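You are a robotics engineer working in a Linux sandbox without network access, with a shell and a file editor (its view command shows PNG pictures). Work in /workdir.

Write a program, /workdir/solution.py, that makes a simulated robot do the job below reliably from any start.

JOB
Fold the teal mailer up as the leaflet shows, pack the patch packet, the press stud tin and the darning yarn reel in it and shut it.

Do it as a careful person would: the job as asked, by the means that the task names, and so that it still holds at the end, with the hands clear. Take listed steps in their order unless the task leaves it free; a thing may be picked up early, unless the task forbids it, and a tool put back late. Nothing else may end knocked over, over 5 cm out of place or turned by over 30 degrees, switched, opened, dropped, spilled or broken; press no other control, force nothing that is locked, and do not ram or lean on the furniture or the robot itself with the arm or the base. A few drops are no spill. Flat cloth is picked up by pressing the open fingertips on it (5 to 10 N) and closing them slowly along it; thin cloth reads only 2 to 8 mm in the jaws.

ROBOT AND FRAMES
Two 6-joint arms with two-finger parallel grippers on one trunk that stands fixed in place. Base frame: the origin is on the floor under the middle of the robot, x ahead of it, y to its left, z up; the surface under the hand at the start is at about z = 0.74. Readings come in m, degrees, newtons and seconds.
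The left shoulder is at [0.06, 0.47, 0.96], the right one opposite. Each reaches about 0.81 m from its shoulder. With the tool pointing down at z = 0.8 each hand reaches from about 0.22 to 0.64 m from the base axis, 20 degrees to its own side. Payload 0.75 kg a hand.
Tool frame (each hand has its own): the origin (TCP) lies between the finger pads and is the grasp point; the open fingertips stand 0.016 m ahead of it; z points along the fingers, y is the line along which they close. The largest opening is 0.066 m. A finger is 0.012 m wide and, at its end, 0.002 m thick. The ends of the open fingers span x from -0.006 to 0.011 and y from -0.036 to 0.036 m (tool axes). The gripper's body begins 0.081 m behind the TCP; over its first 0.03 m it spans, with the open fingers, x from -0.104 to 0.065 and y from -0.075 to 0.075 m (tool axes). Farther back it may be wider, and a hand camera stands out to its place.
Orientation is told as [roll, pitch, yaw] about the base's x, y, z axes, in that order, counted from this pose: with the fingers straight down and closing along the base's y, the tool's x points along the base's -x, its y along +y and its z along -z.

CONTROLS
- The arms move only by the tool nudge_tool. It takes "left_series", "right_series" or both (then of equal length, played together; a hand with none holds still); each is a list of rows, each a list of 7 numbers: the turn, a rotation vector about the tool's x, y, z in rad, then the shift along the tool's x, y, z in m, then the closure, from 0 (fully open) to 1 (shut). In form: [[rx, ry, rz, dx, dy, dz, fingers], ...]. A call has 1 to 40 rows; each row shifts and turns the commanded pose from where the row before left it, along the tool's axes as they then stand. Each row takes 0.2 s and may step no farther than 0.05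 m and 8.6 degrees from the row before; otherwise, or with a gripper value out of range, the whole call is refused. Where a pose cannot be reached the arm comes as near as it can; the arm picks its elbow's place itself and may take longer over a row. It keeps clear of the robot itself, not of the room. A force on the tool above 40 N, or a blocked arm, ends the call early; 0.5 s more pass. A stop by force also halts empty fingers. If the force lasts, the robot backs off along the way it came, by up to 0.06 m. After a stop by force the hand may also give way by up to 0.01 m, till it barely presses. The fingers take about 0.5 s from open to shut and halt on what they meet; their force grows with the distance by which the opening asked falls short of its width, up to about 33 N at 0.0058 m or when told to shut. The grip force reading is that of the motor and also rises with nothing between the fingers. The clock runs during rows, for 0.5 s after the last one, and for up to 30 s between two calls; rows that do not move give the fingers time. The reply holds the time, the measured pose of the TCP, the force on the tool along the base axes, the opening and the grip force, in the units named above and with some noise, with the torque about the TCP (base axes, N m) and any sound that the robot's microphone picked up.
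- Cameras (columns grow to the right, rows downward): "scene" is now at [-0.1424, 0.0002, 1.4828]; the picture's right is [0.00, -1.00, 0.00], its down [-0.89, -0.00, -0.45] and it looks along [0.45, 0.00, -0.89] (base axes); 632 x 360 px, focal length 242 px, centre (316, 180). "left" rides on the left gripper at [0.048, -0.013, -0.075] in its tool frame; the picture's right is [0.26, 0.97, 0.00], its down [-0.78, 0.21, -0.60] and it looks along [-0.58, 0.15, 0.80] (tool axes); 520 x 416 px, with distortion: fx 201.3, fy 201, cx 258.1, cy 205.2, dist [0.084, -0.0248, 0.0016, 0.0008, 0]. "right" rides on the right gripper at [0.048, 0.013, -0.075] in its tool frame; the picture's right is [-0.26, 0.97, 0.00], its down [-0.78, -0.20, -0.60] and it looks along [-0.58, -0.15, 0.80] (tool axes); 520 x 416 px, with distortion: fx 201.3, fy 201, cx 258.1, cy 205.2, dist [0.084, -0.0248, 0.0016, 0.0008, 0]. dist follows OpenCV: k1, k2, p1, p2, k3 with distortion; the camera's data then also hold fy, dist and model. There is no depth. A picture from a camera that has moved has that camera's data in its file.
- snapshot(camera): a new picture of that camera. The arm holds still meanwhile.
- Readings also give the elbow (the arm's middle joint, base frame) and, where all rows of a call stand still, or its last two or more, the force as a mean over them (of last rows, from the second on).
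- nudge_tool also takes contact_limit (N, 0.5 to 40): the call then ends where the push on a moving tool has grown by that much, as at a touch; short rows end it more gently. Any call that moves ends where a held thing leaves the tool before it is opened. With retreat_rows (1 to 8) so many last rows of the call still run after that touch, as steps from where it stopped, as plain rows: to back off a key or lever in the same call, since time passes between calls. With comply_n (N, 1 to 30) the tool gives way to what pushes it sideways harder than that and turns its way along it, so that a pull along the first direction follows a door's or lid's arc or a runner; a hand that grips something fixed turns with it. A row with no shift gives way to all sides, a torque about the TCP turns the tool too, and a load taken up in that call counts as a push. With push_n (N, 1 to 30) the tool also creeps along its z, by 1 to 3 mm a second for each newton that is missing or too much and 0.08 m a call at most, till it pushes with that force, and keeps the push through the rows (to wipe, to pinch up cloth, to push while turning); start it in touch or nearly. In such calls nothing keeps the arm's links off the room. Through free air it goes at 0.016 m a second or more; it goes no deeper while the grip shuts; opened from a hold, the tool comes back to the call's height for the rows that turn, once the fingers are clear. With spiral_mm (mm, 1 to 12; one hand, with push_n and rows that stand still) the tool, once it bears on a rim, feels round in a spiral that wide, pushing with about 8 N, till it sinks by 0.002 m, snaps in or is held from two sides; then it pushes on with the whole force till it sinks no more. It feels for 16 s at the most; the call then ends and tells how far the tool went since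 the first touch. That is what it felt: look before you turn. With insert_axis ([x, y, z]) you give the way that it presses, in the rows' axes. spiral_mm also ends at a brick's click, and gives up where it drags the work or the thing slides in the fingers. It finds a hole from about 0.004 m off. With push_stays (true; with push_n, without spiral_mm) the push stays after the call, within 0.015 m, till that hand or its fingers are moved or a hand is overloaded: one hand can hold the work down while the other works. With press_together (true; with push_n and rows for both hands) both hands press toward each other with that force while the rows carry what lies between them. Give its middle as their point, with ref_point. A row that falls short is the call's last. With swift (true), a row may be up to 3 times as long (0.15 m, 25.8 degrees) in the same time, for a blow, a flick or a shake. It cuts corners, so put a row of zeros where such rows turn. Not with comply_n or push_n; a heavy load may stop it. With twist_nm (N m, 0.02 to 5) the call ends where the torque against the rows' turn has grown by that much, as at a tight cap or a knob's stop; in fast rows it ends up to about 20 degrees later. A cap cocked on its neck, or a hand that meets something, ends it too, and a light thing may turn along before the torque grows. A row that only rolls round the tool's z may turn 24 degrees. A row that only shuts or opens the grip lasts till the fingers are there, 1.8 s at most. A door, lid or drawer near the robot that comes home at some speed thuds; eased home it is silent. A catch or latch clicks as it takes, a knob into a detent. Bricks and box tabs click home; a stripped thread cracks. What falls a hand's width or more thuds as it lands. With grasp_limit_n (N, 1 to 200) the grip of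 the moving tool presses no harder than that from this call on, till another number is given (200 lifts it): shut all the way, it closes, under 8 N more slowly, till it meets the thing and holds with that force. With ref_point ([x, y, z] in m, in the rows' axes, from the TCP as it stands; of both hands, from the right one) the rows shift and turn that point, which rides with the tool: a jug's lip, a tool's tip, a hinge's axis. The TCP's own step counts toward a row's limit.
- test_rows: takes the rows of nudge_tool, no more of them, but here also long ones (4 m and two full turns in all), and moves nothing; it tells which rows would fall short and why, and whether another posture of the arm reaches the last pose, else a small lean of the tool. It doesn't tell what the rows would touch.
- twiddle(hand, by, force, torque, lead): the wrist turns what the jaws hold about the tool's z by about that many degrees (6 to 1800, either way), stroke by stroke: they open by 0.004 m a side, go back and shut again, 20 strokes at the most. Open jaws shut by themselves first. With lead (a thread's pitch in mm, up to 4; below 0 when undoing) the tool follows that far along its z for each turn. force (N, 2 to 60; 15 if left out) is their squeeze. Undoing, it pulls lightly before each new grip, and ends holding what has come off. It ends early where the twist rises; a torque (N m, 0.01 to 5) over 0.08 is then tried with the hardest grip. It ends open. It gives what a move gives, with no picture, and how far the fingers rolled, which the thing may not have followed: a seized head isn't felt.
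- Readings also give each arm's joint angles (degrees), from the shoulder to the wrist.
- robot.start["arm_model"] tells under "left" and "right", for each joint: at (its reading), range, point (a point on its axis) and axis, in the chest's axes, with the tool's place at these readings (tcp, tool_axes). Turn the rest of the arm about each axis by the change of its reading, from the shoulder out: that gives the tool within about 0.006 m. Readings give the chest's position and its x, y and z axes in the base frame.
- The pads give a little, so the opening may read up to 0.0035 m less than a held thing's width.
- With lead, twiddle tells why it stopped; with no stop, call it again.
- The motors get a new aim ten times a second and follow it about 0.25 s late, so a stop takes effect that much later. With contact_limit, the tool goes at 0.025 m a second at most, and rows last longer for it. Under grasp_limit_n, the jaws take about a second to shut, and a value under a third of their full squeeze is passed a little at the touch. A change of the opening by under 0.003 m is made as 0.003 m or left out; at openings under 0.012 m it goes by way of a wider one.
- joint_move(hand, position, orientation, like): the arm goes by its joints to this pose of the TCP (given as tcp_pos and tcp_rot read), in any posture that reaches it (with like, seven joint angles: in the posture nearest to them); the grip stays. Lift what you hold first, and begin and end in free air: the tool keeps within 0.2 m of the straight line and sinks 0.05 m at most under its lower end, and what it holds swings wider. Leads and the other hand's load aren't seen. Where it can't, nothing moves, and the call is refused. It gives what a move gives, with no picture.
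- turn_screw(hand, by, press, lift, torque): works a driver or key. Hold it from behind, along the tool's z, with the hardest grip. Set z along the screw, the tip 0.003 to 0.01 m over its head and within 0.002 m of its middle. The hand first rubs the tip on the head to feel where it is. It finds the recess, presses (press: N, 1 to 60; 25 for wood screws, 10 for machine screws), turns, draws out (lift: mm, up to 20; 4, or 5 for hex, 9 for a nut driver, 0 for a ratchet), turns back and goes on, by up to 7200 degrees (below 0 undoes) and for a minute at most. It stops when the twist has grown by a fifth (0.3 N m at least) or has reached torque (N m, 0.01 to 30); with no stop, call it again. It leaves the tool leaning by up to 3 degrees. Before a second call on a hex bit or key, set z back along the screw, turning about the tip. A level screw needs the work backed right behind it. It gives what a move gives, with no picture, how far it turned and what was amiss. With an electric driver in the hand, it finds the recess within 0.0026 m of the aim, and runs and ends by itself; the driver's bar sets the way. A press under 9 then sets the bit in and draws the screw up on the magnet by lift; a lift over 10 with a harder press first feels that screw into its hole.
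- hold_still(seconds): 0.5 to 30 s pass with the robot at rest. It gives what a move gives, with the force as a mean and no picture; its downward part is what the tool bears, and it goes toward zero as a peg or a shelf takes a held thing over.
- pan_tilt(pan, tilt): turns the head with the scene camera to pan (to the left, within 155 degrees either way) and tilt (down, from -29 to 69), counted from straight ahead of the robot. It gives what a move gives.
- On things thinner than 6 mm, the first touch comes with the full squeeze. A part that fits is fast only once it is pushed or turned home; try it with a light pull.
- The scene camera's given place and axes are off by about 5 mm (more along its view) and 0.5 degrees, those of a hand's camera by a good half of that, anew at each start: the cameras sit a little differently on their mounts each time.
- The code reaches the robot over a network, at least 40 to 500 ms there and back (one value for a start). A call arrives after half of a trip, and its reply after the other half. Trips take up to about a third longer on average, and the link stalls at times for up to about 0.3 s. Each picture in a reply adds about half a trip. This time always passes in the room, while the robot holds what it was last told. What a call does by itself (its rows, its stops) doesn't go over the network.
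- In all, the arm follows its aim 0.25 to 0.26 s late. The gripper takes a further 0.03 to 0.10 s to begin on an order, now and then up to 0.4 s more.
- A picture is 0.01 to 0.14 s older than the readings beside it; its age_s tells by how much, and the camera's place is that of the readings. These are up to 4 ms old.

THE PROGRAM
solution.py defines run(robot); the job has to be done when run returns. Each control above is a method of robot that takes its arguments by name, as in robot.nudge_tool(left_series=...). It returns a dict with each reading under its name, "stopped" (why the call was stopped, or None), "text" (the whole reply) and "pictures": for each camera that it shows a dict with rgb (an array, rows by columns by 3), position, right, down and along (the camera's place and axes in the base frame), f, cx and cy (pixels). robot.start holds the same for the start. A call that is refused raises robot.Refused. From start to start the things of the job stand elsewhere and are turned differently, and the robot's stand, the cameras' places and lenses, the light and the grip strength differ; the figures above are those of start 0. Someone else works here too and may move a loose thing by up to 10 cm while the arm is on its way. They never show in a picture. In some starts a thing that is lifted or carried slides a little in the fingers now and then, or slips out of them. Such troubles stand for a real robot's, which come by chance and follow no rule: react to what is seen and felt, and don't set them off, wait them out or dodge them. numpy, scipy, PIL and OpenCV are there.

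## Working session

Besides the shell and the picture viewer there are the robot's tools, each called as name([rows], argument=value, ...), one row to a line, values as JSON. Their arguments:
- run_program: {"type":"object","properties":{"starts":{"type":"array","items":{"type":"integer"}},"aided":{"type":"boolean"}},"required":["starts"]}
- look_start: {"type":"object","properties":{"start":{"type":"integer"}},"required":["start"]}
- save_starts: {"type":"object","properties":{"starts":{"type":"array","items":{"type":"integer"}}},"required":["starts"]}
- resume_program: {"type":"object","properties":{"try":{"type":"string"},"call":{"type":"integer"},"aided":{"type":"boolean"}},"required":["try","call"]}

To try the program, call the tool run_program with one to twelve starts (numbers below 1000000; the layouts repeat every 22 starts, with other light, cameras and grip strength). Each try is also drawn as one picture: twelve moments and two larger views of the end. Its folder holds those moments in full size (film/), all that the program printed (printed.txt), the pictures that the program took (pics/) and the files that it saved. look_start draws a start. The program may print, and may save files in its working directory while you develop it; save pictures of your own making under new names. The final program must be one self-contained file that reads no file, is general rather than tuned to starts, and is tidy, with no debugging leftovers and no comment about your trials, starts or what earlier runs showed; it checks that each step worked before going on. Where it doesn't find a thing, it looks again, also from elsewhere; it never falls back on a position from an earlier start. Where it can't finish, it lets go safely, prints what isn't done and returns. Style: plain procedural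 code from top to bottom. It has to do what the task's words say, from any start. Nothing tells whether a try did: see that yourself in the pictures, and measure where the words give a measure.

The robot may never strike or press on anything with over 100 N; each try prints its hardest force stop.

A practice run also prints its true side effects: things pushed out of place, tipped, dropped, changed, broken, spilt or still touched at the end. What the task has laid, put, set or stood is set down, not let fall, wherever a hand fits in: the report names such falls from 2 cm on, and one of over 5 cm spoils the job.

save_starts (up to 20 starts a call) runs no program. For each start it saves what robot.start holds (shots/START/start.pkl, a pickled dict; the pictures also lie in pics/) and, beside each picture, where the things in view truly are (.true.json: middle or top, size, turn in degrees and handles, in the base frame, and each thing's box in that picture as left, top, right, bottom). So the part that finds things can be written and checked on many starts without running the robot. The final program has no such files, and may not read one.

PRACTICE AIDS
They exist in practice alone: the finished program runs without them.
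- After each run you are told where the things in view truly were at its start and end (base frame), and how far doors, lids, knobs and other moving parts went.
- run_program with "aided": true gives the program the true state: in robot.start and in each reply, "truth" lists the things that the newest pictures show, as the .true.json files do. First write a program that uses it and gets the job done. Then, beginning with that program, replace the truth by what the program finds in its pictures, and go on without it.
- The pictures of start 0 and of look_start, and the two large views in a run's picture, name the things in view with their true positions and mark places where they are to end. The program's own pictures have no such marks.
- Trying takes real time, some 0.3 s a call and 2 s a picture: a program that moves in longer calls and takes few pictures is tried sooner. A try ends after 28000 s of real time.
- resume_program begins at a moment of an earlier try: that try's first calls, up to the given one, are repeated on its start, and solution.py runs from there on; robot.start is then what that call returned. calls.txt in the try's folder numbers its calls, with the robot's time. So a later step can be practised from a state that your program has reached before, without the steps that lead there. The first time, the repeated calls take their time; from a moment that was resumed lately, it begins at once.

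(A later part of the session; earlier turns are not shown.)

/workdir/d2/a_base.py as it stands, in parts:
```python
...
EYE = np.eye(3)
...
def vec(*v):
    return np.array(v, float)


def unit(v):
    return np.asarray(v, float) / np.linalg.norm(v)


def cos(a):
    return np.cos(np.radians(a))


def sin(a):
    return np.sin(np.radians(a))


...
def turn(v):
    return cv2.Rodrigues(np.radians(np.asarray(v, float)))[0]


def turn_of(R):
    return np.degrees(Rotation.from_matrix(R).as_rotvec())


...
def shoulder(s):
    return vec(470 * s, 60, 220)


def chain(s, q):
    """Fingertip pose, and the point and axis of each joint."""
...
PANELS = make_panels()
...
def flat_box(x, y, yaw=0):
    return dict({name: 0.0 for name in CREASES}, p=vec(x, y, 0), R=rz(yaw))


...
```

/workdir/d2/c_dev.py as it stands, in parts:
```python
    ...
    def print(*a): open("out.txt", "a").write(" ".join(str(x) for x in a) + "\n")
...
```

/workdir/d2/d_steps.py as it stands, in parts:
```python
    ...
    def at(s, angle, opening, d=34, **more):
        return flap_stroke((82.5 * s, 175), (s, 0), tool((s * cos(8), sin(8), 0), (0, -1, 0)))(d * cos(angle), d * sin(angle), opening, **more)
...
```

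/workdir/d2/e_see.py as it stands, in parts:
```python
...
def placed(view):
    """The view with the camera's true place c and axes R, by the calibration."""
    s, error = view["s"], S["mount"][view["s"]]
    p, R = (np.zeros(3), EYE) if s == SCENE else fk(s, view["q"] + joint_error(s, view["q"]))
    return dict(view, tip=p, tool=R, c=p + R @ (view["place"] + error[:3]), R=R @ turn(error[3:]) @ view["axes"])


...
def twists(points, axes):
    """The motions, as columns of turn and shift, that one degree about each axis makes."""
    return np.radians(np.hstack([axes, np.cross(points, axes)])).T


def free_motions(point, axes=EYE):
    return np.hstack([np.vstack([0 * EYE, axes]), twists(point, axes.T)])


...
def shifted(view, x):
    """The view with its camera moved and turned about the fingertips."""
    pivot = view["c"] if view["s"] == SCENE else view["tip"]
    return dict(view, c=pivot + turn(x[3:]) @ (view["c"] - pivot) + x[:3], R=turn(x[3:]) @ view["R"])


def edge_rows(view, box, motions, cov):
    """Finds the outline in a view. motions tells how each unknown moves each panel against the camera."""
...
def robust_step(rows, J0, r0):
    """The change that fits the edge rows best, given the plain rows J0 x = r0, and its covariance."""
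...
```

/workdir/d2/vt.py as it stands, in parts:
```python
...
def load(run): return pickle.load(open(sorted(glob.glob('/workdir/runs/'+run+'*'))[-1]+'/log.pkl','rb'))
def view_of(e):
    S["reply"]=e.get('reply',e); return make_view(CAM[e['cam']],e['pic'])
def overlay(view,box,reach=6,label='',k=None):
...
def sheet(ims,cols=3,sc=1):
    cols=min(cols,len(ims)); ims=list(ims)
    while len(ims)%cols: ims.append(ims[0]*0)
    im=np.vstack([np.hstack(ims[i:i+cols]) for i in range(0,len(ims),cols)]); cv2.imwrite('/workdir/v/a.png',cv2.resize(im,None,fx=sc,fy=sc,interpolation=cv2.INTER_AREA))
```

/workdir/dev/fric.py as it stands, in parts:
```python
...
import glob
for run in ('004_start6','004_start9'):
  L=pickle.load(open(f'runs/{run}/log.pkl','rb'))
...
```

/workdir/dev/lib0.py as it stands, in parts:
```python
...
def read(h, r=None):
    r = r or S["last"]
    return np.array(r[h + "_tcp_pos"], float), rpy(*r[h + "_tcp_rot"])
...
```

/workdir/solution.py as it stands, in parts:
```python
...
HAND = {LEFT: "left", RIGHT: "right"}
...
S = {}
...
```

run_program(starts=[0,6,13,17], aided=true)

```text
start 0: the program ran to its end; ended at 154 s after 86 calls; force stops 0; side effects: none; picture: runs/035_start0/film.png
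truly, at the start (base frame, m): teal mailer middle [0.367, -0.061, 0.741], turned -109.0 degrees; patch packet middle [0.491, 0.206, 0.749], turned 33.0 degrees; teal mailer inside top [0.371, -0.063, 0.743], turned -109.0 degrees; press stud tin middle [0.392, -0.326, 0.75], turned -70.0 degrees; darning yarn reel middle [0.536, -0.29, 0.755], turned -91.0 degrees; teal mailer left front ear middle [0.326, 0.072, 0.741], turned to -0.0 degrees (shut 90.0, open 0.0); teal mailer left outer wall middle [0.406, 0.054, 0.741], turned to -0.0 degrees (shut 90.0, open 0.0); teal mailer front wall middle [0.289, -0.035, 0.741], turned to 0.0 degrees (shut 90.0, open 0.0); teal mailer left wall top middle [0.417, 0.085, 0.741], turned to 0.0 degrees (shut 90.0, open 0.0); teal mailer left inner wall middle [0.427, 0.115, 0.741], turned to 0.0 degrees (shut 90.0, open 0.0); teal mailer left back ear middle [0.481, 0.02, 0.741], turned to 0.0 degrees (shut 90.0, open 0.0); teal mailer right back ear middle [0.408, -0.195, 0.741], turned to 0.0 degrees (shut 90.0, open 0.0); teal mailer back wall middle [0.446, -0.088, 0.741], turned to -0.0 degrees (shut 90.0, open 0.0); teal mailer right inner wall middle [0.307, -0.238, 0.741], turned to 0.0 degrees (shut 90.0, open 0.0); teal mailer right lid wing middle [0.49, -0.212, 0.741], turned to 0.0 degrees (shut 90.0, open 0.0); teal mailer right wall top middle [0.317, -0.208, 0.741], turned to 0.0 degrees (shut 90.0, open 0.0)
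truly, at the end (base frame, m): teal mailer middle [0.367, -0.061, 0.741], turned -109.0 degrees; patch packet middle [0.491, 0.206, 0.749], turned 33.0 degrees; teal mailer inside top [0.371, -0.063, 0.743], turned -109.0 degrees; press stud tin middle [0.392, -0.326, 0.75], turned -70.0 degrees; darning yarn reel middle [0.536, -0.29, 0.755], turned -91.0 degrees; teal mailer right inner wall middle [0.307, -0.238, 0.741], turned to 0.0 degrees (shut 90.0, open 0.0); teal mailer right wall top middle [0.317, -0.208, 0.741], turned to 0.0 degrees (shut 90.0, open 0.0); teal mailer right outer wall middle [0.327, -0.177, 0.741], turned to -0.0 degrees (shut 90.0, open 0.0); teal mailer right back ear middle [0.408, -0.195, 0.741], turned to 0.0 degrees (shut 90.0, open 0.0); teal mailer right front ear middle [0.253, -0.143, 0.741], turned to -0.0 degrees (shut 90.0, open 0.0); teal mailer right lid wing middle [0.49, -0.212, 0.741], turned to 0.0 degrees (shut 90.0, open 0.0); teal mailer left inner wall middle [0.427, 0.115, 0.741], turned to 0.0 degrees (shut 90.0, open 0.0); teal mailer left front ear middle [0.326, 0.072, 0.741], turned to -0.0 degrees (shut 90.0, open 0.0); teal mailer left wall top middle [0.417, 0.085, 0.741], turned to 0.0 degrees (shut 90.0, open 0.0); teal mailer back wall middle [0.446, -0.088, 0.741], turned to -0.0 degrees (shut 90.0, open 0.0); teal mailer left outer wall middle [0.406, 0.054, 0.741], turned to -0.0 degrees (shut 90.0, open 0.0)
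truly, parts that move: teal mailer left front ear turns from 90 (shut) to 0 (open) degrees: -0 at the start, -0 to -0 on the way, -0 at the end; teal mailer left outer wall turns from 90 (shut) to 0 (open) degrees: -0 at the start, -0 to -0 on the way, -0 at the end; teal mailer front wall turns from 90 (shut) to 0 (open) degrees: 0 at the start, 0 to 0 on the way, 0 at the end; teal mailer left wall top turns from 90 (shut) to 0 (open) degrees: 0 at the start, 0 to 0 on the way, 0 at the end; teal mailer left inner wall turns from 90 (shut) to 0 (open) degrees: 0 at the start, 0 to 0 on the way, 0 at the end; teal mailer left back ear turns from 90 (shut) to 0 (open) degrees: 0 at the start, 0 to 0 on the way, 0 at the end; teal mailer right back ear turns from 90 (shut) to 0 (open) degrees: 0 at the start, 0 to 0 on the way, 0 at the end; teal mailer back wall turns from 90 (shut) to 0 (open) degrees: -0 at the start, -0 to -0 on the way, -0 at the end

start 6: the program ran to its end; ended at 121 s after 86 calls; force stops 0; side effects: none; picture: runs/035_start6/film.png
truly, at the start (base frame, m): teal mailer middle [0.371, -0.022, 0.741], turned -92.0 degrees; patch packet middle [0.523, 0.274, 0.749], turned 18.0 degrees; teal mailer inside top [0.375, -0.022, 0.743], turned -92.0 degrees; press stud tin middle [0.378, -0.311, 0.75], turned -125.0 degrees; darning yarn reel middle [0.505, -0.221, 0.755], turned -123.0 degrees; teal mailer right front ear middle [0.286, -0.133, 0.741], turned to -0.0 degrees (shut 90.0, open 0.0); teal mailer right outer wall middle [0.367, -0.144, 0.741], turned to -0.0 degrees (shut 90.0, open 0.0); teal mailer right wall top middle [0.367, -0.176, 0.741], turned to 0.0 degrees (shut 90.0, open 0.0); teal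 mailer right inner wall middle [0.366, -0.208, 0.741], turned to 0.0 degrees (shut 90.0, open 0.0); teal mailer left outer wall middle [0.375, 0.101, 0.741], turned to -0.0 degrees (shut 90.0, open 0.0); teal mailer left front ear middle [0.293, 0.094, 0.741], turned to -0.0 degrees (shut 90.0, open 0.0); teal mailer left wall top middle [0.376, 0.133, 0.741], turned to 0.0 degrees (shut 90.0, open 0.0); teal mailer right back ear middle [0.449, -0.138, 0.741], turned to 0.0 degrees (shut 90.0, open 0.0); teal mailer front wall middle [0.288, -0.019, 0.741], turned to 0.0 degrees (shut 90.0, open 0.0); teal mailer left inner wall middle [0.377, 0.165, 0.741], turned to 0.0 degrees (shut 90.0, open 0.0); teal mailer left back ear middle [0.456, 0.09, 0.741], turned to 0.0 degrees (shut 90.0, open 0.0)
truly, at the end (base frame, m): teal mailer middle [0.371, -0.022, 0.741], turned -92.0 degrees; patch packet middle [0.523, 0.274, 0.749], turned 18.0 degrees; teal mailer inside top [0.375, -0.022, 0.743], turned -92.0 degrees; press stud tin middle [0.378, -0.311, 0.75], turned -125.0 degrees; darning yarn reel middle [0.505, -0.221, 0.755], turned -123.0 degrees; teal mailer right inner wall middle [0.366, -0.208, 0.741], turned to 0.0 degrees (shut 90.0, open 0.0); teal mailer right wall top middle [0.367, -0.176, 0.741], turned to 0.0 degrees (shut 90.0, open 0.0); teal mailer left inner wall middle [0.377, 0.165, 0.741], turned to 0.0 degrees (shut 90.0, open 0.0); teal mailer right outer wall middle [0.367, -0.144, 0.741], turned to -0.0 degrees (shut 90.0, open 0.0); teal mailer right front ear middle [0.286, -0.133, 0.741], turned to -0.0 degrees (shut 90.0, open 0.0); teal mailer left wall top middle [0.376, 0.133, 0.741], turned to 0.0 degrees (shut 90.0, open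 0.0); teal mailer right back ear middle [0.449, -0.138, 0.741], turned to 0.0 degrees (shut 90.0, open 0.0); teal mailer left outer wall middle [0.375, 0.101, 0.741], turned to -0.0 degrees (shut 90.0, open 0.0); teal mailer left front ear middle [0.293, 0.094, 0.741], turned to -0.0 degrees (shut 90.0, open 0.0); teal mailer left back ear middle [0.456, 0.09, 0.741], turned to 0.0 degrees (shut 90.0, open 0.0); teal mailer right lid wing middle [0.533, -0.13, 0.741], turned to 0.0 degrees (shut 90.0, open 0.0)
truly, parts that move: teal mailer right front ear turns from 90 (shut) to 0 (open) degrees: -0 at the start, -0 to -0 on the way, -0 at the end; teal mailer right outer wall turns from 90 (shut) to 0 (open) degrees: -0 at the start, -0 to -0 on the way, -0 at the end; teal mailer right wall top turns from 90 (shut) to 0 (open) degrees: 0 at the start, 0 to 0 on the way, 0 at the end; teal mailer right inner wall turns from 90 (shut) to 0 (open) degrees: 0 at the start, 0 to 0 on the way, 0 at the end; teal mailer left outer wall turns from 90 (shut) to 0 (open) degrees: -0 at the start, -0 to -0 on the way, -0 at the end; teal mailer left front ear turns from 90 (shut) to 0 (open) degrees: -0 at the start, -0 to -0 on the way, -0 at the end; teal mailer left wall top turns from 90 (shut) to 0 (open) degrees: 0 at the start, 0 to 0 on the way, 0 at the end; teal mailer right back ear turns from 90 (shut) to 0 (open) degrees: 0 at the start, 0 to 0 on the way, 0 at the end

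start 13: the program ran to its end; ended at 132 s after 86 calls; force stops 0; side effects: none; picture: runs/035_start13/film.png
truly, at the start (base frame, m): teal mailer middle [0.388, -0.088, 0.741], turned -116.0 degrees; patch packet middle [0.32, 0.172, 0.749], turned -24.0 degrees; teal mailer inside top [0.392, -0.09, 0.743], turned -116.0 degrees; press stud tin middle [0.386, -0.326, 0.75], turned -91.0 degrees; darning yarn reel middle [0.466, -0.327, 0.755], turned -108.0 degrees; teal mailer left front ear middle [0.365, 0.05, 0.741], turned to -0.0 degrees (shut 90.0, open 0.0); teal mailer front wall middle [0.314, -0.051, 0.741], turned to 0.0 degrees (shut 90.0, open 0.0); teal mailer right lid wing middle [0.491, -0.253, 0.741], turned to 0.0 degrees (shut 90.0, open 0.0); teal mailer right back ear middle [0.412, -0.226, 0.741], turned to 0.0 degrees (shut 90.0, open 0.0); teal mailer left outer wall middle [0.442, 0.022, 0.741], turned to -0.0 degrees (shut 90.0, open 0.0); teal mailer right inner wall middle [0.306, -0.255, 0.741], turned to 0.0 degrees (shut 90.0, open 0.0); teal mailer left wall top middle [0.456, 0.051, 0.741], turned to 0.0 degrees (shut 90.0, open 0.0); teal mailer right wall top middle [0.32, -0.227, 0.741], turned to 0.0 degrees (shut 90.0, open 0.0); teal mailer right front ear middle [0.265, -0.154, 0.741], turned to -0.0 degrees (shut 90.0, open 0.0); teal mailer left inner wall middle [0.47, 0.08, 0.741], turned to 0.0 degrees (shut 90.0, open 0.0); teal mailer right outer wall middle [0.334, -0.198, 0.741], turned to -0.0 degrees (shut 90.0, open 0.0)
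truly, at the end (base frame, m): teal mailer middle [0.388, -0.088, 0.741], turned -116.0 degrees; patch packet middle [0.32, 0.172, 0.749], turned -24.0 degrees; teal mailer inside top [0.392, -0.09, 0.743], turned -116.0 degrees; press stud tin middle [0.386, -0.326, 0.75], turned -91.0 degrees; darning yarn reel middle [0.466, -0.327, 0.755], turned -108.0 degrees; teal mailer right inner wall middle [0.306, -0.255, 0.741], turned to 0.0 degrees (shut 90.0, open 0.0); teal mailer right wall top middle [0.32, -0.227, 0.741], turned to 0.0 degrees (shut 90.0, open 0.0); teal mailer right outer wall middle [0.334, -0.198, 0.741], turned to -0.0 degrees (shut 90.0, open 0.0); teal mailer right back ear middle [0.412, -0.226, 0.741], turned to 0.0 degrees (shut 90.0, open 0.0); teal mailer right front ear middle [0.265, -0.154, 0.741], turned to -0.0 degrees (shut 90.0, open 0.0); teal mailer right lid wing middle [0.491, -0.253, 0.741], turned to 0.0 degrees (shut 90.0, open 0.0); teal mailer back wall middle [0.463, -0.124, 0.741], turned to -0.0 degrees (shut 90.0, open 0.0); teal mailer front wall middle [0.314, -0.051, 0.741], turned to 0.0 degrees (shut 90.0, open 0.0); teal mailer lid middle [0.536, -0.16, 0.741], turned to -0.0 degrees (shut 90.0, open 0.0); teal mailer left front ear middle [0.365, 0.05, 0.741], turned to -0.0 degrees (shut 90.0, open 0.0); teal mailer left inner wall middle [0.47, 0.08, 0.741], turned to 0.0 degrees (shut 90.0, open 0.0)
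truly, parts that move: teal mailer left front ear turns from 90 (shut) to 0 (open) degrees: -0 at the start, -0 to -0 on the way, -0 at the end; teal mailer front wall turns from 90 (shut) to 0 (open) degrees: 0 at the start, 0 to 0 on the way, 0 at the end; teal mailer right lid wing turns from 90 (shut) to 0 (open) degrees: 0 at the start, 0 to 0 on the way, 0 at the end; teal mailer right back ear turns from 90 (shut) to 0 (open) degrees: 0 at the start, 0 to 0 on the way, 0 at the end; teal mailer left outer wall turns from 90 (shut) to 0 (open) degrees: -0 at the start, -0 to -0 on the way, -0 at the end; teal mailer right inner wall turns from 90 (shut) to 0 (open) degrees: 0 at the start, 0 to 0 on the way, 0 at the end; teal mailer left wall top turns from 90 (shut) to 0 (open) degrees: 0 at the start, 0 to 0 on the way, 0 at the end; teal mailer right wall top turns from 90 (shut) to 0 (open) degrees: 0 at the start, 0 to 0 on the way, 0 at the end

start 17: the program ran to its end; ended at 130 s after 86 calls; force stops 0; side effects: none; picture: runs/035_start17/film.png
truly, at the start (base frame, m): teal mailer middle [0.37, -0.042, 0.741], turned -80.0 degrees; patch packet middle [0.534, 0.172, 0.749], turned -36.0 degrees; teal mailer inside top [0.374, -0.041, 0.743], turned -80.0 degrees; press stud tin middle [0.391, -0.327, 0.75], turned -79.0 degrees; darning yarn reel middle [0.517, -0.311, 0.755], turned -90.0 degrees; teal mailer right inner wall middle [0.403, -0.225, 0.741], turned to 0.0 degrees (shut 90.0, open 0.0); teal mailer right wall top middle [0.397, -0.194, 0.741], turned to 0.0 degrees (shut 90.0, open 0.0); teal mailer left front ear middle [0.269, 0.055, 0.741], turned to -0.0 degrees (shut 90.0, open 0.0); teal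 mailer left outer wall middle [0.348, 0.079, 0.741], turned to -0.0 degrees (shut 90.0, open 0.0); teal mailer right outer wall middle [0.392, -0.162, 0.741], turned to -0.0 degrees (shut 90.0, open 0.0); teal mailer left wall top middle [0.342, 0.111, 0.741], turned to 0.0 degrees (shut 90.0, open 0.0); teal mailer right front ear middle [0.31, -0.168, 0.741], turned to -0.0 degrees (shut 90.0, open 0.0); teal mailer front wall middle [0.288, -0.057, 0.741], turned to 0.0 degrees (shut 90.0, open 0.0); teal mailer left inner wall middle [0.337, 0.142, 0.741], turned to 0.0 degrees (shut 90.0, open 0.0); teal mailer right back ear middle [0.47, -0.139, 0.741], turned to 0.0 degrees (shut 90.0, open 0.0); teal mailer left back ear middle [0.43, 0.084, 0.741], turned to 0.0 degrees (shut 90.0, open 0.0)
truly, at the end (base frame, m): teal mailer middle [0.37, -0.042, 0.741], turned -80.0 degrees; patch packet middle [0.534, 0.172, 0.749], turned -36.0 degrees; teal mailer inside top [0.374, -0.041, 0.743], turned -80.0 degrees; press stud tin middle [0.391, -0.327, 0.75], turned -79.0 degrees; darning yarn reel middle [0.517, -0.311, 0.755], turned -90.0 degrees; teal mailer right inner wall middle [0.403, -0.225, 0.741], turned to 0.0 degrees (shut 90.0, open 0.0); teal mailer right wall top middle [0.397, -0.194, 0.741], turned to 0.0 degrees (shut 90.0, open 0.0); teal mailer right front ear middle [0.31, -0.168, 0.741], turned to -0.0 degrees (shut 90.0, open 0.0); teal mailer right outer wall middle [0.392, -0.162, 0.741], turned to -0.0 degrees (shut 90.0, open 0.0); teal mailer left inner wall middle [0.337, 0.142, 0.741], turned to 0.0 degrees (shut 90.0, open 0.0); teal mailer left wall top middle [0.342, 0.111, 0.741], turned to 0.0 degrees (shut 90.0, open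 0.0); teal mailer right back ear middle [0.47, -0.139, 0.741], turned to 0.0 degrees (shut 90.0, open 0.0); teal mailer left outer wall middle [0.348, 0.079, 0.741], turned to -0.0 degrees (shut 90.0, open 0.0); teal mailer left back ear middle [0.43, 0.084, 0.741], turned to 0.0 degrees (shut 90.0, open 0.0); teal mailer front wall middle [0.288, -0.057, 0.741], turned to 0.0 degrees (shut 90.0, open 0.0); teal mailer left front ear middle [0.269, 0.055, 0.741], turned to -0.0 degrees (shut 90.0, open 0.0)
truly, parts that move: teal mailer right inner wall turns from 90 (shut) to 0 (open) degrees: 0 at the start, 0 to 0 on the way, 0 at the end; teal mailer right wall top turns from 90 (shut) to 0 (open) degrees: 0 at the start, 0 to 0 on the way, 0 at the end; teal mailer left front ear turns from 90 (shut) to 0 (open) degrees: -0 at the start, -0 to -0 on the way, -0 at the end; teal mailer left outer wall turns from 90 (shut) to 0 (open) degrees: -0 at the start, -0 to -0 on the way, -0 at the end; teal mailer right outer wall turns from 90 (shut) to 0 (open) degrees: -0 at the start, -0 to -0 on the way, -0 at the end; teal mailer left wall top turns from 90 (shut) to 0 (open) degrees: 0 at the start, 0 to 0 on the way, 0 at the end; teal mailer right front ear turns from 90 (shut) to 0 (open) degrees: -0 at the start, -0 to -0 on the way, -0 at the end; teal mailer front wall turns from 90 (shut) to 0 (open) degrees: 0 at the start, 0 to 0 on the way, 0 at the end
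```

```bash
cd /workdir; ls -la --time-style=full-iso runs/035*/log.pkl runs/035*/solution.py | awk '{print $7,$9}'; grep -h ">>" runs/035*/out.txt | sort | uniq -c | head; cat > /tmp/t.py <<'E'
exec(open('/workdir/d2/vt.py').read())
L=load('035_start13'); S['cal']={s:np.zeros(6) for s in HAND}
sheet([overlay(view_of(e),e['true'],reach=15,label=str(i)) for i,e in enumerate(L[21:41])],5,0.62)
E
python3 /tmp/t.py
```

```text
21:14:18.372299420 runs/035_start0/log.pkl
21:12:26.400599701 runs/035_start0/solution.py
21:14:08.772299015 runs/035_start13/log.pkl
21:12:26.163035131 runs/035_start13/solution.py
21:14:09.088299028 runs/035_start17/log.pkl
21:12:26.419836295 runs/035_start17/solution.py
21:14:02.188298737 runs/035_start6/log.pkl
21:12:26.205845762 runs/035_start6/solution.py
```

View /workdir/v/a.png

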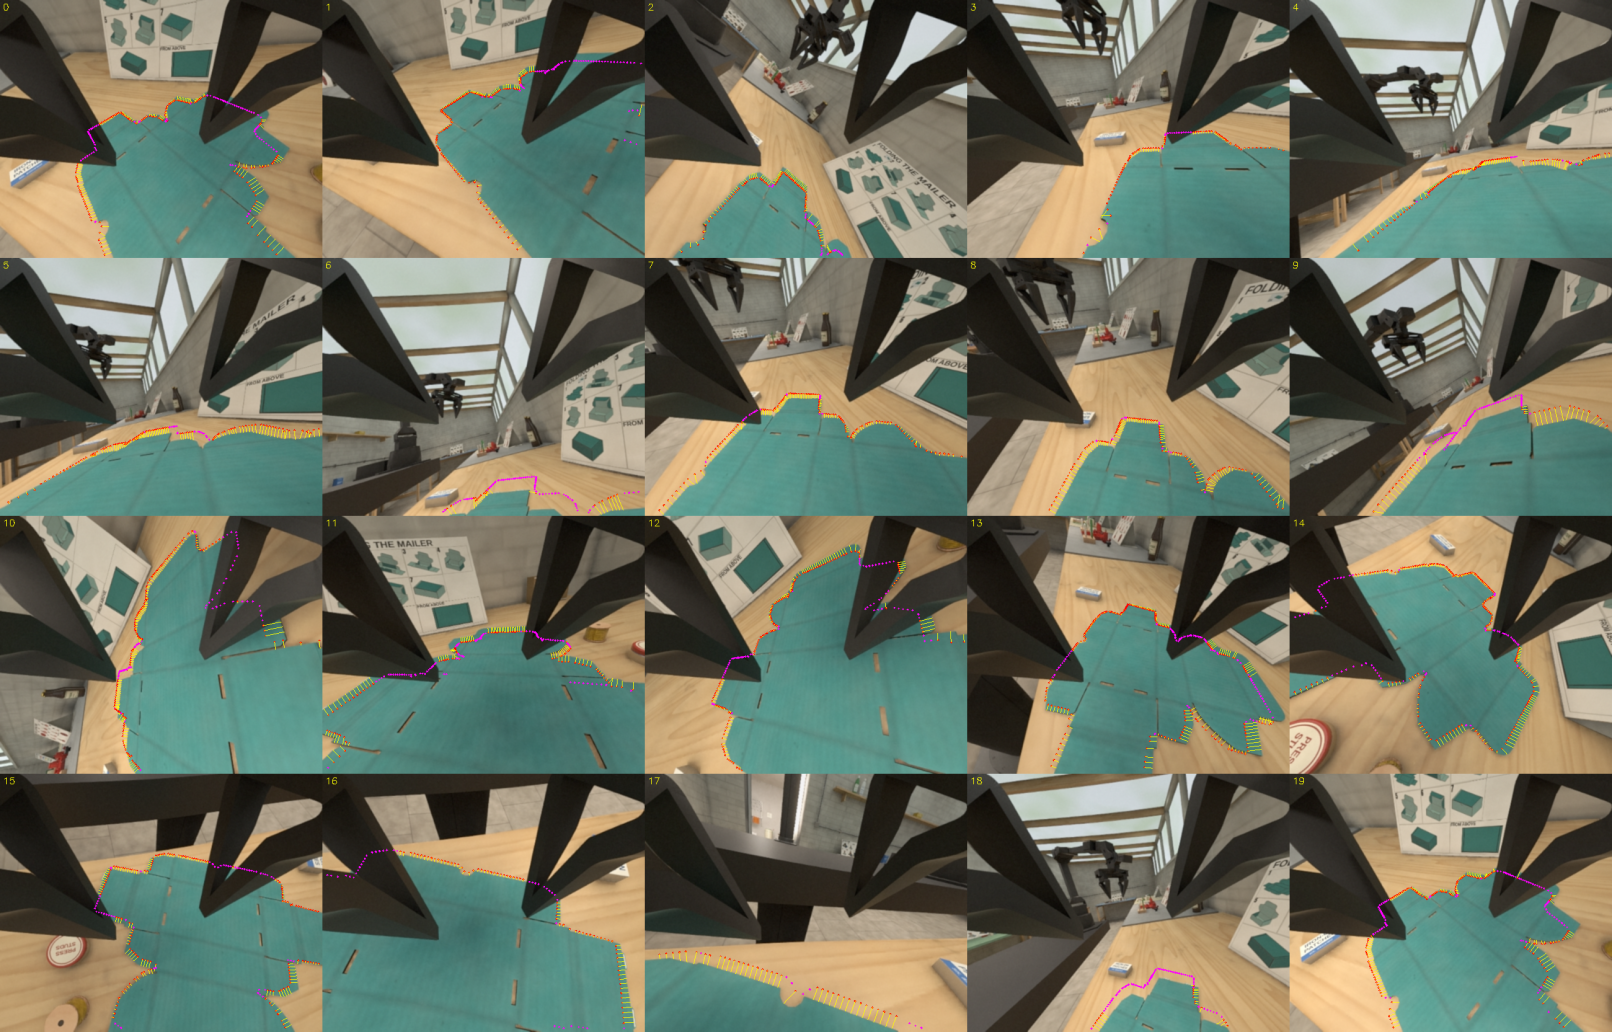

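```bash
cd /workdir && cat > /tmp/t.py <<'E'
exec(open('/workdir/d2/vt.py').read())
OUT={}
def bundle(views,box):
    n=len(views); K=12
    sigma=np.concatenate([[.3,.3,.2,.02,.02,.05]]+[[2.5]*6+[2]*3+[.2]*3]*2+[[3,3,3,.3,.3,.3]]+[[2,2,2,.5,.5,.5] if v['s'] else [.01]*6 for v in views])
    x=np.zeros(len(sigma)); cov=np.diag(sigma**2); at={-1:6,1:18}
    for it in range(18):
        for s in HAND: S['cal'][s]=x[at[s]:at[s]+6]; S['mount'][s]=x[at[s]+6:at[s]+12]
        S['mount'][0]=x[30:36]; b=dict(box,p=box['p']+x[:3],R=turn(x[3:6])@box['R']); rows=[]; V=[]
        for i,v in enumerate(views):
            v=placed(v); s=v['s']; M=np.zeros((6,len(x))); M[:,:6]=free_motions(b['p']); own=slice(36+6*i,42+6*i)
            if s:
                _,_,pts,ax=chain(s,v['q']); M[:,at[s]:at[s]+6]=-twists(pts,ax); M[:,at[s]+6:at[s]+12]=-free_motions(v['c'],v['tool']); M[:,own]=-free_motions(v['tip'])
            else: M[:,30:36]=-free_motions(v['c'])
            v=shifted(v,x[own]); V.append(v); rows.append(edge_rows(v,b,np.broadcast_to(M,(len(PANELS),6,len(x))),cov))
        step,sure,m=robust_step(rows,np.diag(1/sigma),-x/sigma); x=x+step; cov=.5*cov+.5*sure
    return x,V,b
for run in ('035_start0','035_start6','035_start13','035_start17','004_start9','004_start6'):
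    L=load(run); S['cal']={s:np.zeros(6) for s in HAND}; S['mount']={s:np.zeros(6) for s in (-1,0,1)}
    box=L[0]['true'] if 'true' in L[0] else flat_box(13,392,2) if run[-1]=='9' else flat_box(22,371,-2)
    box=flat_box(box['p'][0],box['p'][1],round(turn_of(box['R'])[2]))
    t=time.time(); x,V,b=bundle([view_of(e) for e in L],box); print(run,time.time()-t,x[:6],'\n',x[6:18],'\n',x[18:30],'\n',x[30:36],'rms',x[36:].reshape(-1,6).std(0))
    D=[]
    for v in V:
        M=np.tile(-free_motions(v['c']),(len(PANELS),1,1)); sig=vec(2,2,2,.5,.5,.5); y=np.zeros(6); cov=np.diag((sig/2)**2)
        for it in range(5):
            vv=dict(v,c=v['c']+y[:3],R=turn(y[3:])@v['R']); rows=[edge_rows(vv,b,M,cov)]
            step,sure,m=robust_step(rows,np.diag(1/sig/5),-y/sig/5); y=y+step; cov=.3*cov+.7*np.linalg.inv(np.linalg.inv(sure)+np.diag(1/sig**2))
        D.append(dict(s=v['s'],q=v.get('q'),place=v['place'],axes=v['axes'],c=v['c']+y[:3],R=turn(y[3:])@v['R'],cov=sure,n=m))
    OUT[run]=D; print([d['n'] for d in D])
pickle.dump(OUT,open('/workdir/dev/cal.pkl','wb'))
E
OMP_NUM_THREADS=1 python3 /tmp/t.py
```

```text
035_start0 7.630687713623047 [ 0.   0.1  0.  -0.  -0.  -0. ] 
 [ 0.7 -0.5  0.9  0.  -1.8 -0.5 -0.8  0.4 -1.2 -0.2  0.2 -0. ] 
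 [-0.5  0.6 -0.7  0.5  2.1  2.5  0.6 -1.2 -1.8 -0.2 -0.   0. ] 
 [-2.6 -5.6 -1.3 -0.   0.  -0.2] rms [1.  1.  1.5 0.2 0.2 0.2]
[np.int64(275), np.int64(171), np.int64(180), np.int64(141), np.int64(131), np.int64(97), np.int64(161), np.int64(123), np.int64(164), np.int64(133), np.int64(122), np.int64(144), np.int64(83), np.int64(113), np.int64(203), np.int64(191), np.int64(96), np.int64(103), np.int64(66), np.int64(171), np.int64(181), np.int64(117), np.int64(122), np.int64(100), np.int64(92), np.int64(127), np.int64(125), np.int64(97), np.int64(121), np.int64(120), np.int64(103), np.int64(141), np.int64(104), np.int64(117), np.int64(170), np.int64(166), np.int64(130), np.int64(105), np.int64(53), np.int64(117), np.int64(120), np.int64(276)]
035_start6 7.774096727371216 [ 0.  -0.2  0.1  0.   0.   0. ] 
 [-1.2  0.3 -0.4  3.8  0.4  0.8  0.5  0.4  3.6 -0.  -0.1 -0. ] 
 [-0.8  0.3 -0.4  2.   1.2  0.6 -2.   1.8  0.7  0.  -0.2 -0. ] 
 [ 1.3  3.5 -7.5 -0.1 -0.2 -0.2] rms [1.1 0.7 1.6 0.2 0.2 0.2]
[np.int64(280), np.int64(178), np.int64(175), np.int64(131), np.int64(122), np.int64(159), np.int64(157), np.int64(100), np.int64(151), np.int64(147), np.int64(124), np.int64(158), np.int64(99), np.int64(128), np.int64(171), np.int64(165), np.int64(106), np.int64(99), np.int64(67), np.int64(142), np.int64(178), np.int64(152), np.int64(146), np.int64(106), np.int64(102), np.int64(139), np.int64(152), np.int64(92), np.int64(130), np.int64(136), np.int64(116), np.int64(149), np.int64(98), np.int64(119), np.int64(183), np.int64(155), np.int64(106), np.int64(87), np.int64(59), np.int64(125), np.int64(154), np.int64(282)]
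035_start13 7.325221538543701 [-0.3  0.1  0.1 -0.  -0.  -0. ] 
 [ 1.3  0.4 -0.2 -3.8  0.5 -1.7 -1.1 -0.1  0.2 -0.1  0.1  0. ] 
 [-0.6  0.4 -0.4  2.9  0.4 -1.4  0.5 -2.2  3.2 -0.1 -0.3  0. ] 
 [ 1.4 -2.4 -2.1  0.1 -0.7 -0.4] rms [1.  1.1 1.6 0.2 0.2 0.2]
[np.int64(272), np.int64(160), np.int64(158), np.int64(159), np.int64(147), np.int64(77), np.int64(81), np.int64(160), np.int64(181), np.int64(154), np.int64(127), np.int64(179), np.int64(65), np.int64(120), np.int64(176), np.int64(183), np.int64(56), np.int64(71), np.int64(43), np.int64(203), np.int64(164), np.int64(128), np.int64(139), np.int64(112), np.int64(81), np.int64(118), np.int64(114), np.int64(63), np.int64(116), np.int64(108), np.int64(88), np.int64(137), np.int64(91), np.int64(115), np.int64(172), np.int64(180), np.int64(111), np.int64(70), np.int64(39), np.int64(78), np.int64(126), np.int64(273)]
035_start17 7.914657831192017 [ 0.  -0.2 -0.   0.  -0.   0.1] 
 [-1.4  0.6 -0.7  2.6  1.9 -0.4 -1.1  1.5 -1.2  0.1 -0.  -0. ] 
 [-0.9 -0.2  0.3  2.8  0.2  1.6  2.1  1.3  0.3  0.2 -0.1 -0. ] 
 [ 0.8 -2.7 -0.9  0.2  0.1 -0.2] rms [1.  0.9 1.5 0.2 0.3 0.2]
[np.int64(279), np.int64(158), np.int64(163), np.int64(135), np.int64(128), np.int64(157), np.int64(151), np.int64(113), np.int64(165), np.int64(152), np.int64(135), np.int64(174), np.int64(78), np.int64(133), np.int64(173), np.int64(177), np.int64(98), np.int64(84), np.int64(69), np.int64(140), np.int64(165), np.int64(167), np.int64(163), np.int64(107), np.int64(112), np.int64(145), np.int64(135), np.int64(103), np.int64(121), np.int64(146), np.int64(111), np.int64(142), np.int64(113), np.int64(118), np.int64(158), np.int64(155), np.int64(123), np.int64(88), np.int64(71), np.int64(128), np.int64(154), np.int64(280)]
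004_start9 4.046789169311523 [ 0.  -0.1 -0.   0.   0.  -0. ] 
 [-1.1  0.8 -1.3  2.3  1.9 -1.4 -0.1  1.2 -0.7 -0.1  0.1 -0. ] 
 [ 0.3  1.1 -1.5 -0.9  1.4  1.5 -3.5 -0.7  1.   0.2  0.   0. ] 
 [ 0.9  1.9 -2.   0.1 -0.2  0.2] rms [0.9 0.5 0.7 0.2 0.2 0.1]
[np.int64(277), np.int64(175), np.int64(150), np.int64(130), np.int64(97), np.int64(81), np.int64(74), np.int64(75), np.int64(93), np.int64(131), np.int64(101), np.int64(173), np.int64(105), np.int64(173), np.int64(179), np.int64(141), np.int64(122), np.int64(95), np.int64(83), np.int64(76), np.int64(68), np.int64(98), np.int64(128), np.int64(95), np.int64(173), np.int64(108), np.int64(177)]
004_start6 4.083448171615601 [ 0.  0.  0. -0.  0.  0.] 
 [-1.1  0.3 -0.6  3.5  0.   1.2  0.8  0.4  2.4  0.  -0.1 -0. ] 
 [-0.6  0.6 -0.9  1.7  1.1  1.1 -2.   1.6 -0.2  0.1 -0.1 -0. ] 
 [ 1.7  3.4 -5.4 -0.2 -0.2 -0.2] rms [0.9 0.4 0.5 0.2 0.1 0.1]
[np.int64(280), np.int64(187), np.int64(139), np.int64(127), np.int64(92), np.int64(80), np.int64(92), np.int64(66), np.int64(94), np.int64(116), np.int64(89), np.int64(179), np.int64(102), np.int64(185), np.int64(177), np.int64(141), np.int64(126), np.int64(101), np.int64(78), np.int64(73), np.int64(68), np.int64(96), np.int64(124), np.int64(98), np.int64(173), np.int64(103), np.int64(177)]
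```

```bash
cd /workdir && cat > /tmp/m.py <<'E'
exec(open('/workdir/d2/vt.py').read())
OUT=pickle.load(open('/workdir/dev/cal.pkl','rb'))
def grav(s,q):
    p,R,pts,ax=chain(s,q); el,wr=pts[2],pts[3]
    coms=[(0.79,pts[0]+(el-pts[0])*0.69,1),(0.32,el+(wr-el)*0.35,2),(0.41,el+(wr-el)*0.84,3),(0.115,wr+47*R[:,2],4),(0.55,wr+R@vec(-8,0,125),5)]
    t=np.zeros(6)
    for m,c,k in coms: t[:k+1]+=(np.cross(ax,c-pts)@vec(0,0,-9.81*m)/1000)[:k+1]
    return t
def feats(d,prev):
    s,q=d['s'],d['q']; p,R,pts,ax=chain(s,q); T=twists(pts,ax); g=grav(s,q); F={}
    c=p+R@d['place']
    F['off']=(T,[2.5]*6); F['mount']=(free_motions(c,R),[2]*3+[.2]*3)
    F['grav']=((T*g)[:,1:],[.3,.5,2,2,5]); F['sign']=((T*np.tanh(g/0.05))[:,3:],[.3]*3)
    F['gain']=(T*np.radians(q-vec(40,25,100,20,50,-60)),[1]*6); F['ecc']=(np.hstack([T*sin(q),T*cos(q)]),[.5]*12); F['ecc2']=(np.hstack([T*sin(2*q),T*cos(2*q)]),[.3]*12)
    F['hyst']=(T*np.sign(q-prev),[.2]*6); F['base']=(free_motions(shoulder(s))[:,:5],[2,2,2,.3,.3])
    F['len']=(np.vstack([np.zeros((3,2)),np.array([unit(pts[2]-pts[0]),unit(pts[3]-pts[2])]).T]),[1,1])
    # measured twist relative to nominal, expressed at tip
    w=turn_of(d['R']@(R@d['axes']).T); dc=d['c']-c
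    def at(M,pt): return np.vstack([M[3:]+np.cross(M[:3].T,pt).T,np.degrees(M[:3])])
    A=np.eye(6); A[:3,3:]=np.cross(np.radians(EYE),p-c).T
    return {k:(at(M,p),sg) for k,(M,sg) in F.items()},A@np.r_[dc,w],A@d['cov']@A.T
G=[]
for run,D in OUT.items():
    for s in HAND:
        V=[d for d in D if d['s']==s]; G.append((run,s,[feats(d,V[i-1]['q']) for i,d in enumerate(V)]))
def evidence(own,shared,noise=(.4,.1),show=False):
    Js=[];ys=[];Cs=[]
    import scipy.linalg as sl
    blocks=[];Bs=[]
    for run,s,V in G:
        J=np.vstack([np.hstack([f[k][0]*np.array(f[k][1])*a for k,a in own.items()]) for f,_,_ in V]); C=sl.block_diag(*[c*0.5+np.diag([noise[0]**2]*3+[noise[1]**2]*3) for _,_,c in V])
        blocks.append(J@J.T+C); ys.append(np.concatenate([y for _,y,_ in V])); Bs.append(np.vstack([np.hstack([f[k][0]*np.array(f[k][1]) for k in shared]+[np.zeros((6,1))]) for f,_,_ in V])); Js.append(J)
    Ki=[np.linalg.inv(b) for b in blocks]; H=np.eye(Bs[0].shape[1])+sum(B.T@k@B for B,k in zip(Bs,Ki)); b=sum(B.T@k@y for B,k,y in zip(Bs,Ki,ys)); m=np.linalg.solve(H,b)
    ev=-.5*(sum(y@k@y for k,y in zip(Ki,ys))-b@m+sum(np.linalg.slogdet(b_)[1] for b_ in blocks)+np.linalg.slogdet(H)[1])
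    E=[]
    for (run,s,V),B,k,y,J in zip(G,Bs,Ki,ys,Js):
        a=k@(y-B@m); e=[np.linalg.solve(k[6*i:6*i+6,6*i:6*i+6],a[6*i:6*i+6]) for i in range(len(V))]; E+=[x for x,(_,_,c) in zip(e,V) if np.trace(c[:3,:3])<2.5]
        if show: print(run,s,np.round((J.T@a)*np.concatenate([np.array(V[0][0][k_][1])*a_ for k_,a_ in own.items()]),2).tolist())
    E=np.array(E); print('%7.1f'%ev,own,shared,'loo',np.round(np.sqrt((E**2).mean(0)),2).tolist())
    if show and shared: print('shared',np.round(m[:-1]*np.concatenate([G[0][2][0][0][k][1] for k in shared]),2).tolist())
if __name__=='__main__':
  base=dict(off=1,mount=1)
  evidence(base,[])
  for k in ('grav','sign','gain','ecc','ecc2','hyst','base','len'):
    evidence(base,[k]); evidence(dict(base,**{k:1}),[k])
E
OMP_NUM_THREADS=1 python3 /tmp/m.py
```

```text
 -913.4 {'off': 1, 'mount': 1} [] loo [1.72, 1.08, 1.06, 0.26, 0.3, 0.24]
 -905.2 {'off': 1, 'mount': 1} ['grav'] loo [1.72, 1.05, 1.05, 0.26, 0.3, 0.24]
 -915.2 {'off': 1, 'mount': 1, 'grav': 1} ['grav'] loo [1.74, 1.03, 1.04, 0.25, 0.32, 0.25]
 -900.6 {'off': 1, 'mount': 1} ['sign'] loo [1.72, 1.06, 1.06, 0.26, 0.3, 0.24]
 -896.0 {'off': 1, 'mount': 1, 'sign': 1} ['sign'] loo [1.7, 1.0, 1.04, 0.27, 0.33, 0.25]
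 -859.3 {'off': 1, 'mount': 1} ['gain'] loo [1.68, 1.06, 1.05, 0.26, 0.29, 0.23]
 -841.8 {'off': 1, 'mount': 1, 'gain': 1} ['gain'] loo [1.75, 1.05, 1.11, 0.25, 0.27, 0.23]
 -839.3 {'off': 1, 'mount': 1} ['ecc'] loo [1.67, 1.08, 1.04, 0.25, 0.28, 0.22]
 -795.5 {'off': 1, 'mount': 1, 'ecc': 1} ['ecc'] loo [1.72, 1.08, 1.09, 0.25, 0.27, 0.23]
 -844.8 {'off': 1, 'mount': 1} ['ecc2'] loo [1.67, 1.09, 1.04, 0.25, 0.28, 0.23]
 -816.8 {'off': 1, 'mount': 1, 'ecc2': 1} ['ecc2'] loo [1.69, 1.09, 1.11, 0.26, 0.27, 0.23]
 -919.3 {'off': 1, 'mount': 1} ['hyst'] loo [1.72, 1.08, 1.06, 0.26, 0.29, 0.24]
-1016.1 {'off': 1, 'mount': 1, 'hyst': 1} ['hyst'] loo [1.74, 1.07, 1.06, 0.26, 0.29, 0.25]
 -871.7 {'off': 1, 'mount': 1} ['base'] loo [1.7, 1.06, 0.98, 0.26, 0.29, 0.23]
 -289.4 {'off': 1, 'mount': 1, 'base': 1} ['base'] loo [1.64, 0.86, 0.74, 0.22, 0.26, 0.18]
 -900.9 {'off': 1, 'mount': 1} ['len'] loo [1.75, 1.06, 1.03, 0.26, 0.29, 0.23]
 -690.9 {'off': 1, 'mount': 1, 'len': 1} ['len'] loo [1.71, 1.03, 0.93, 0.24, 0.27, 0.22]
```

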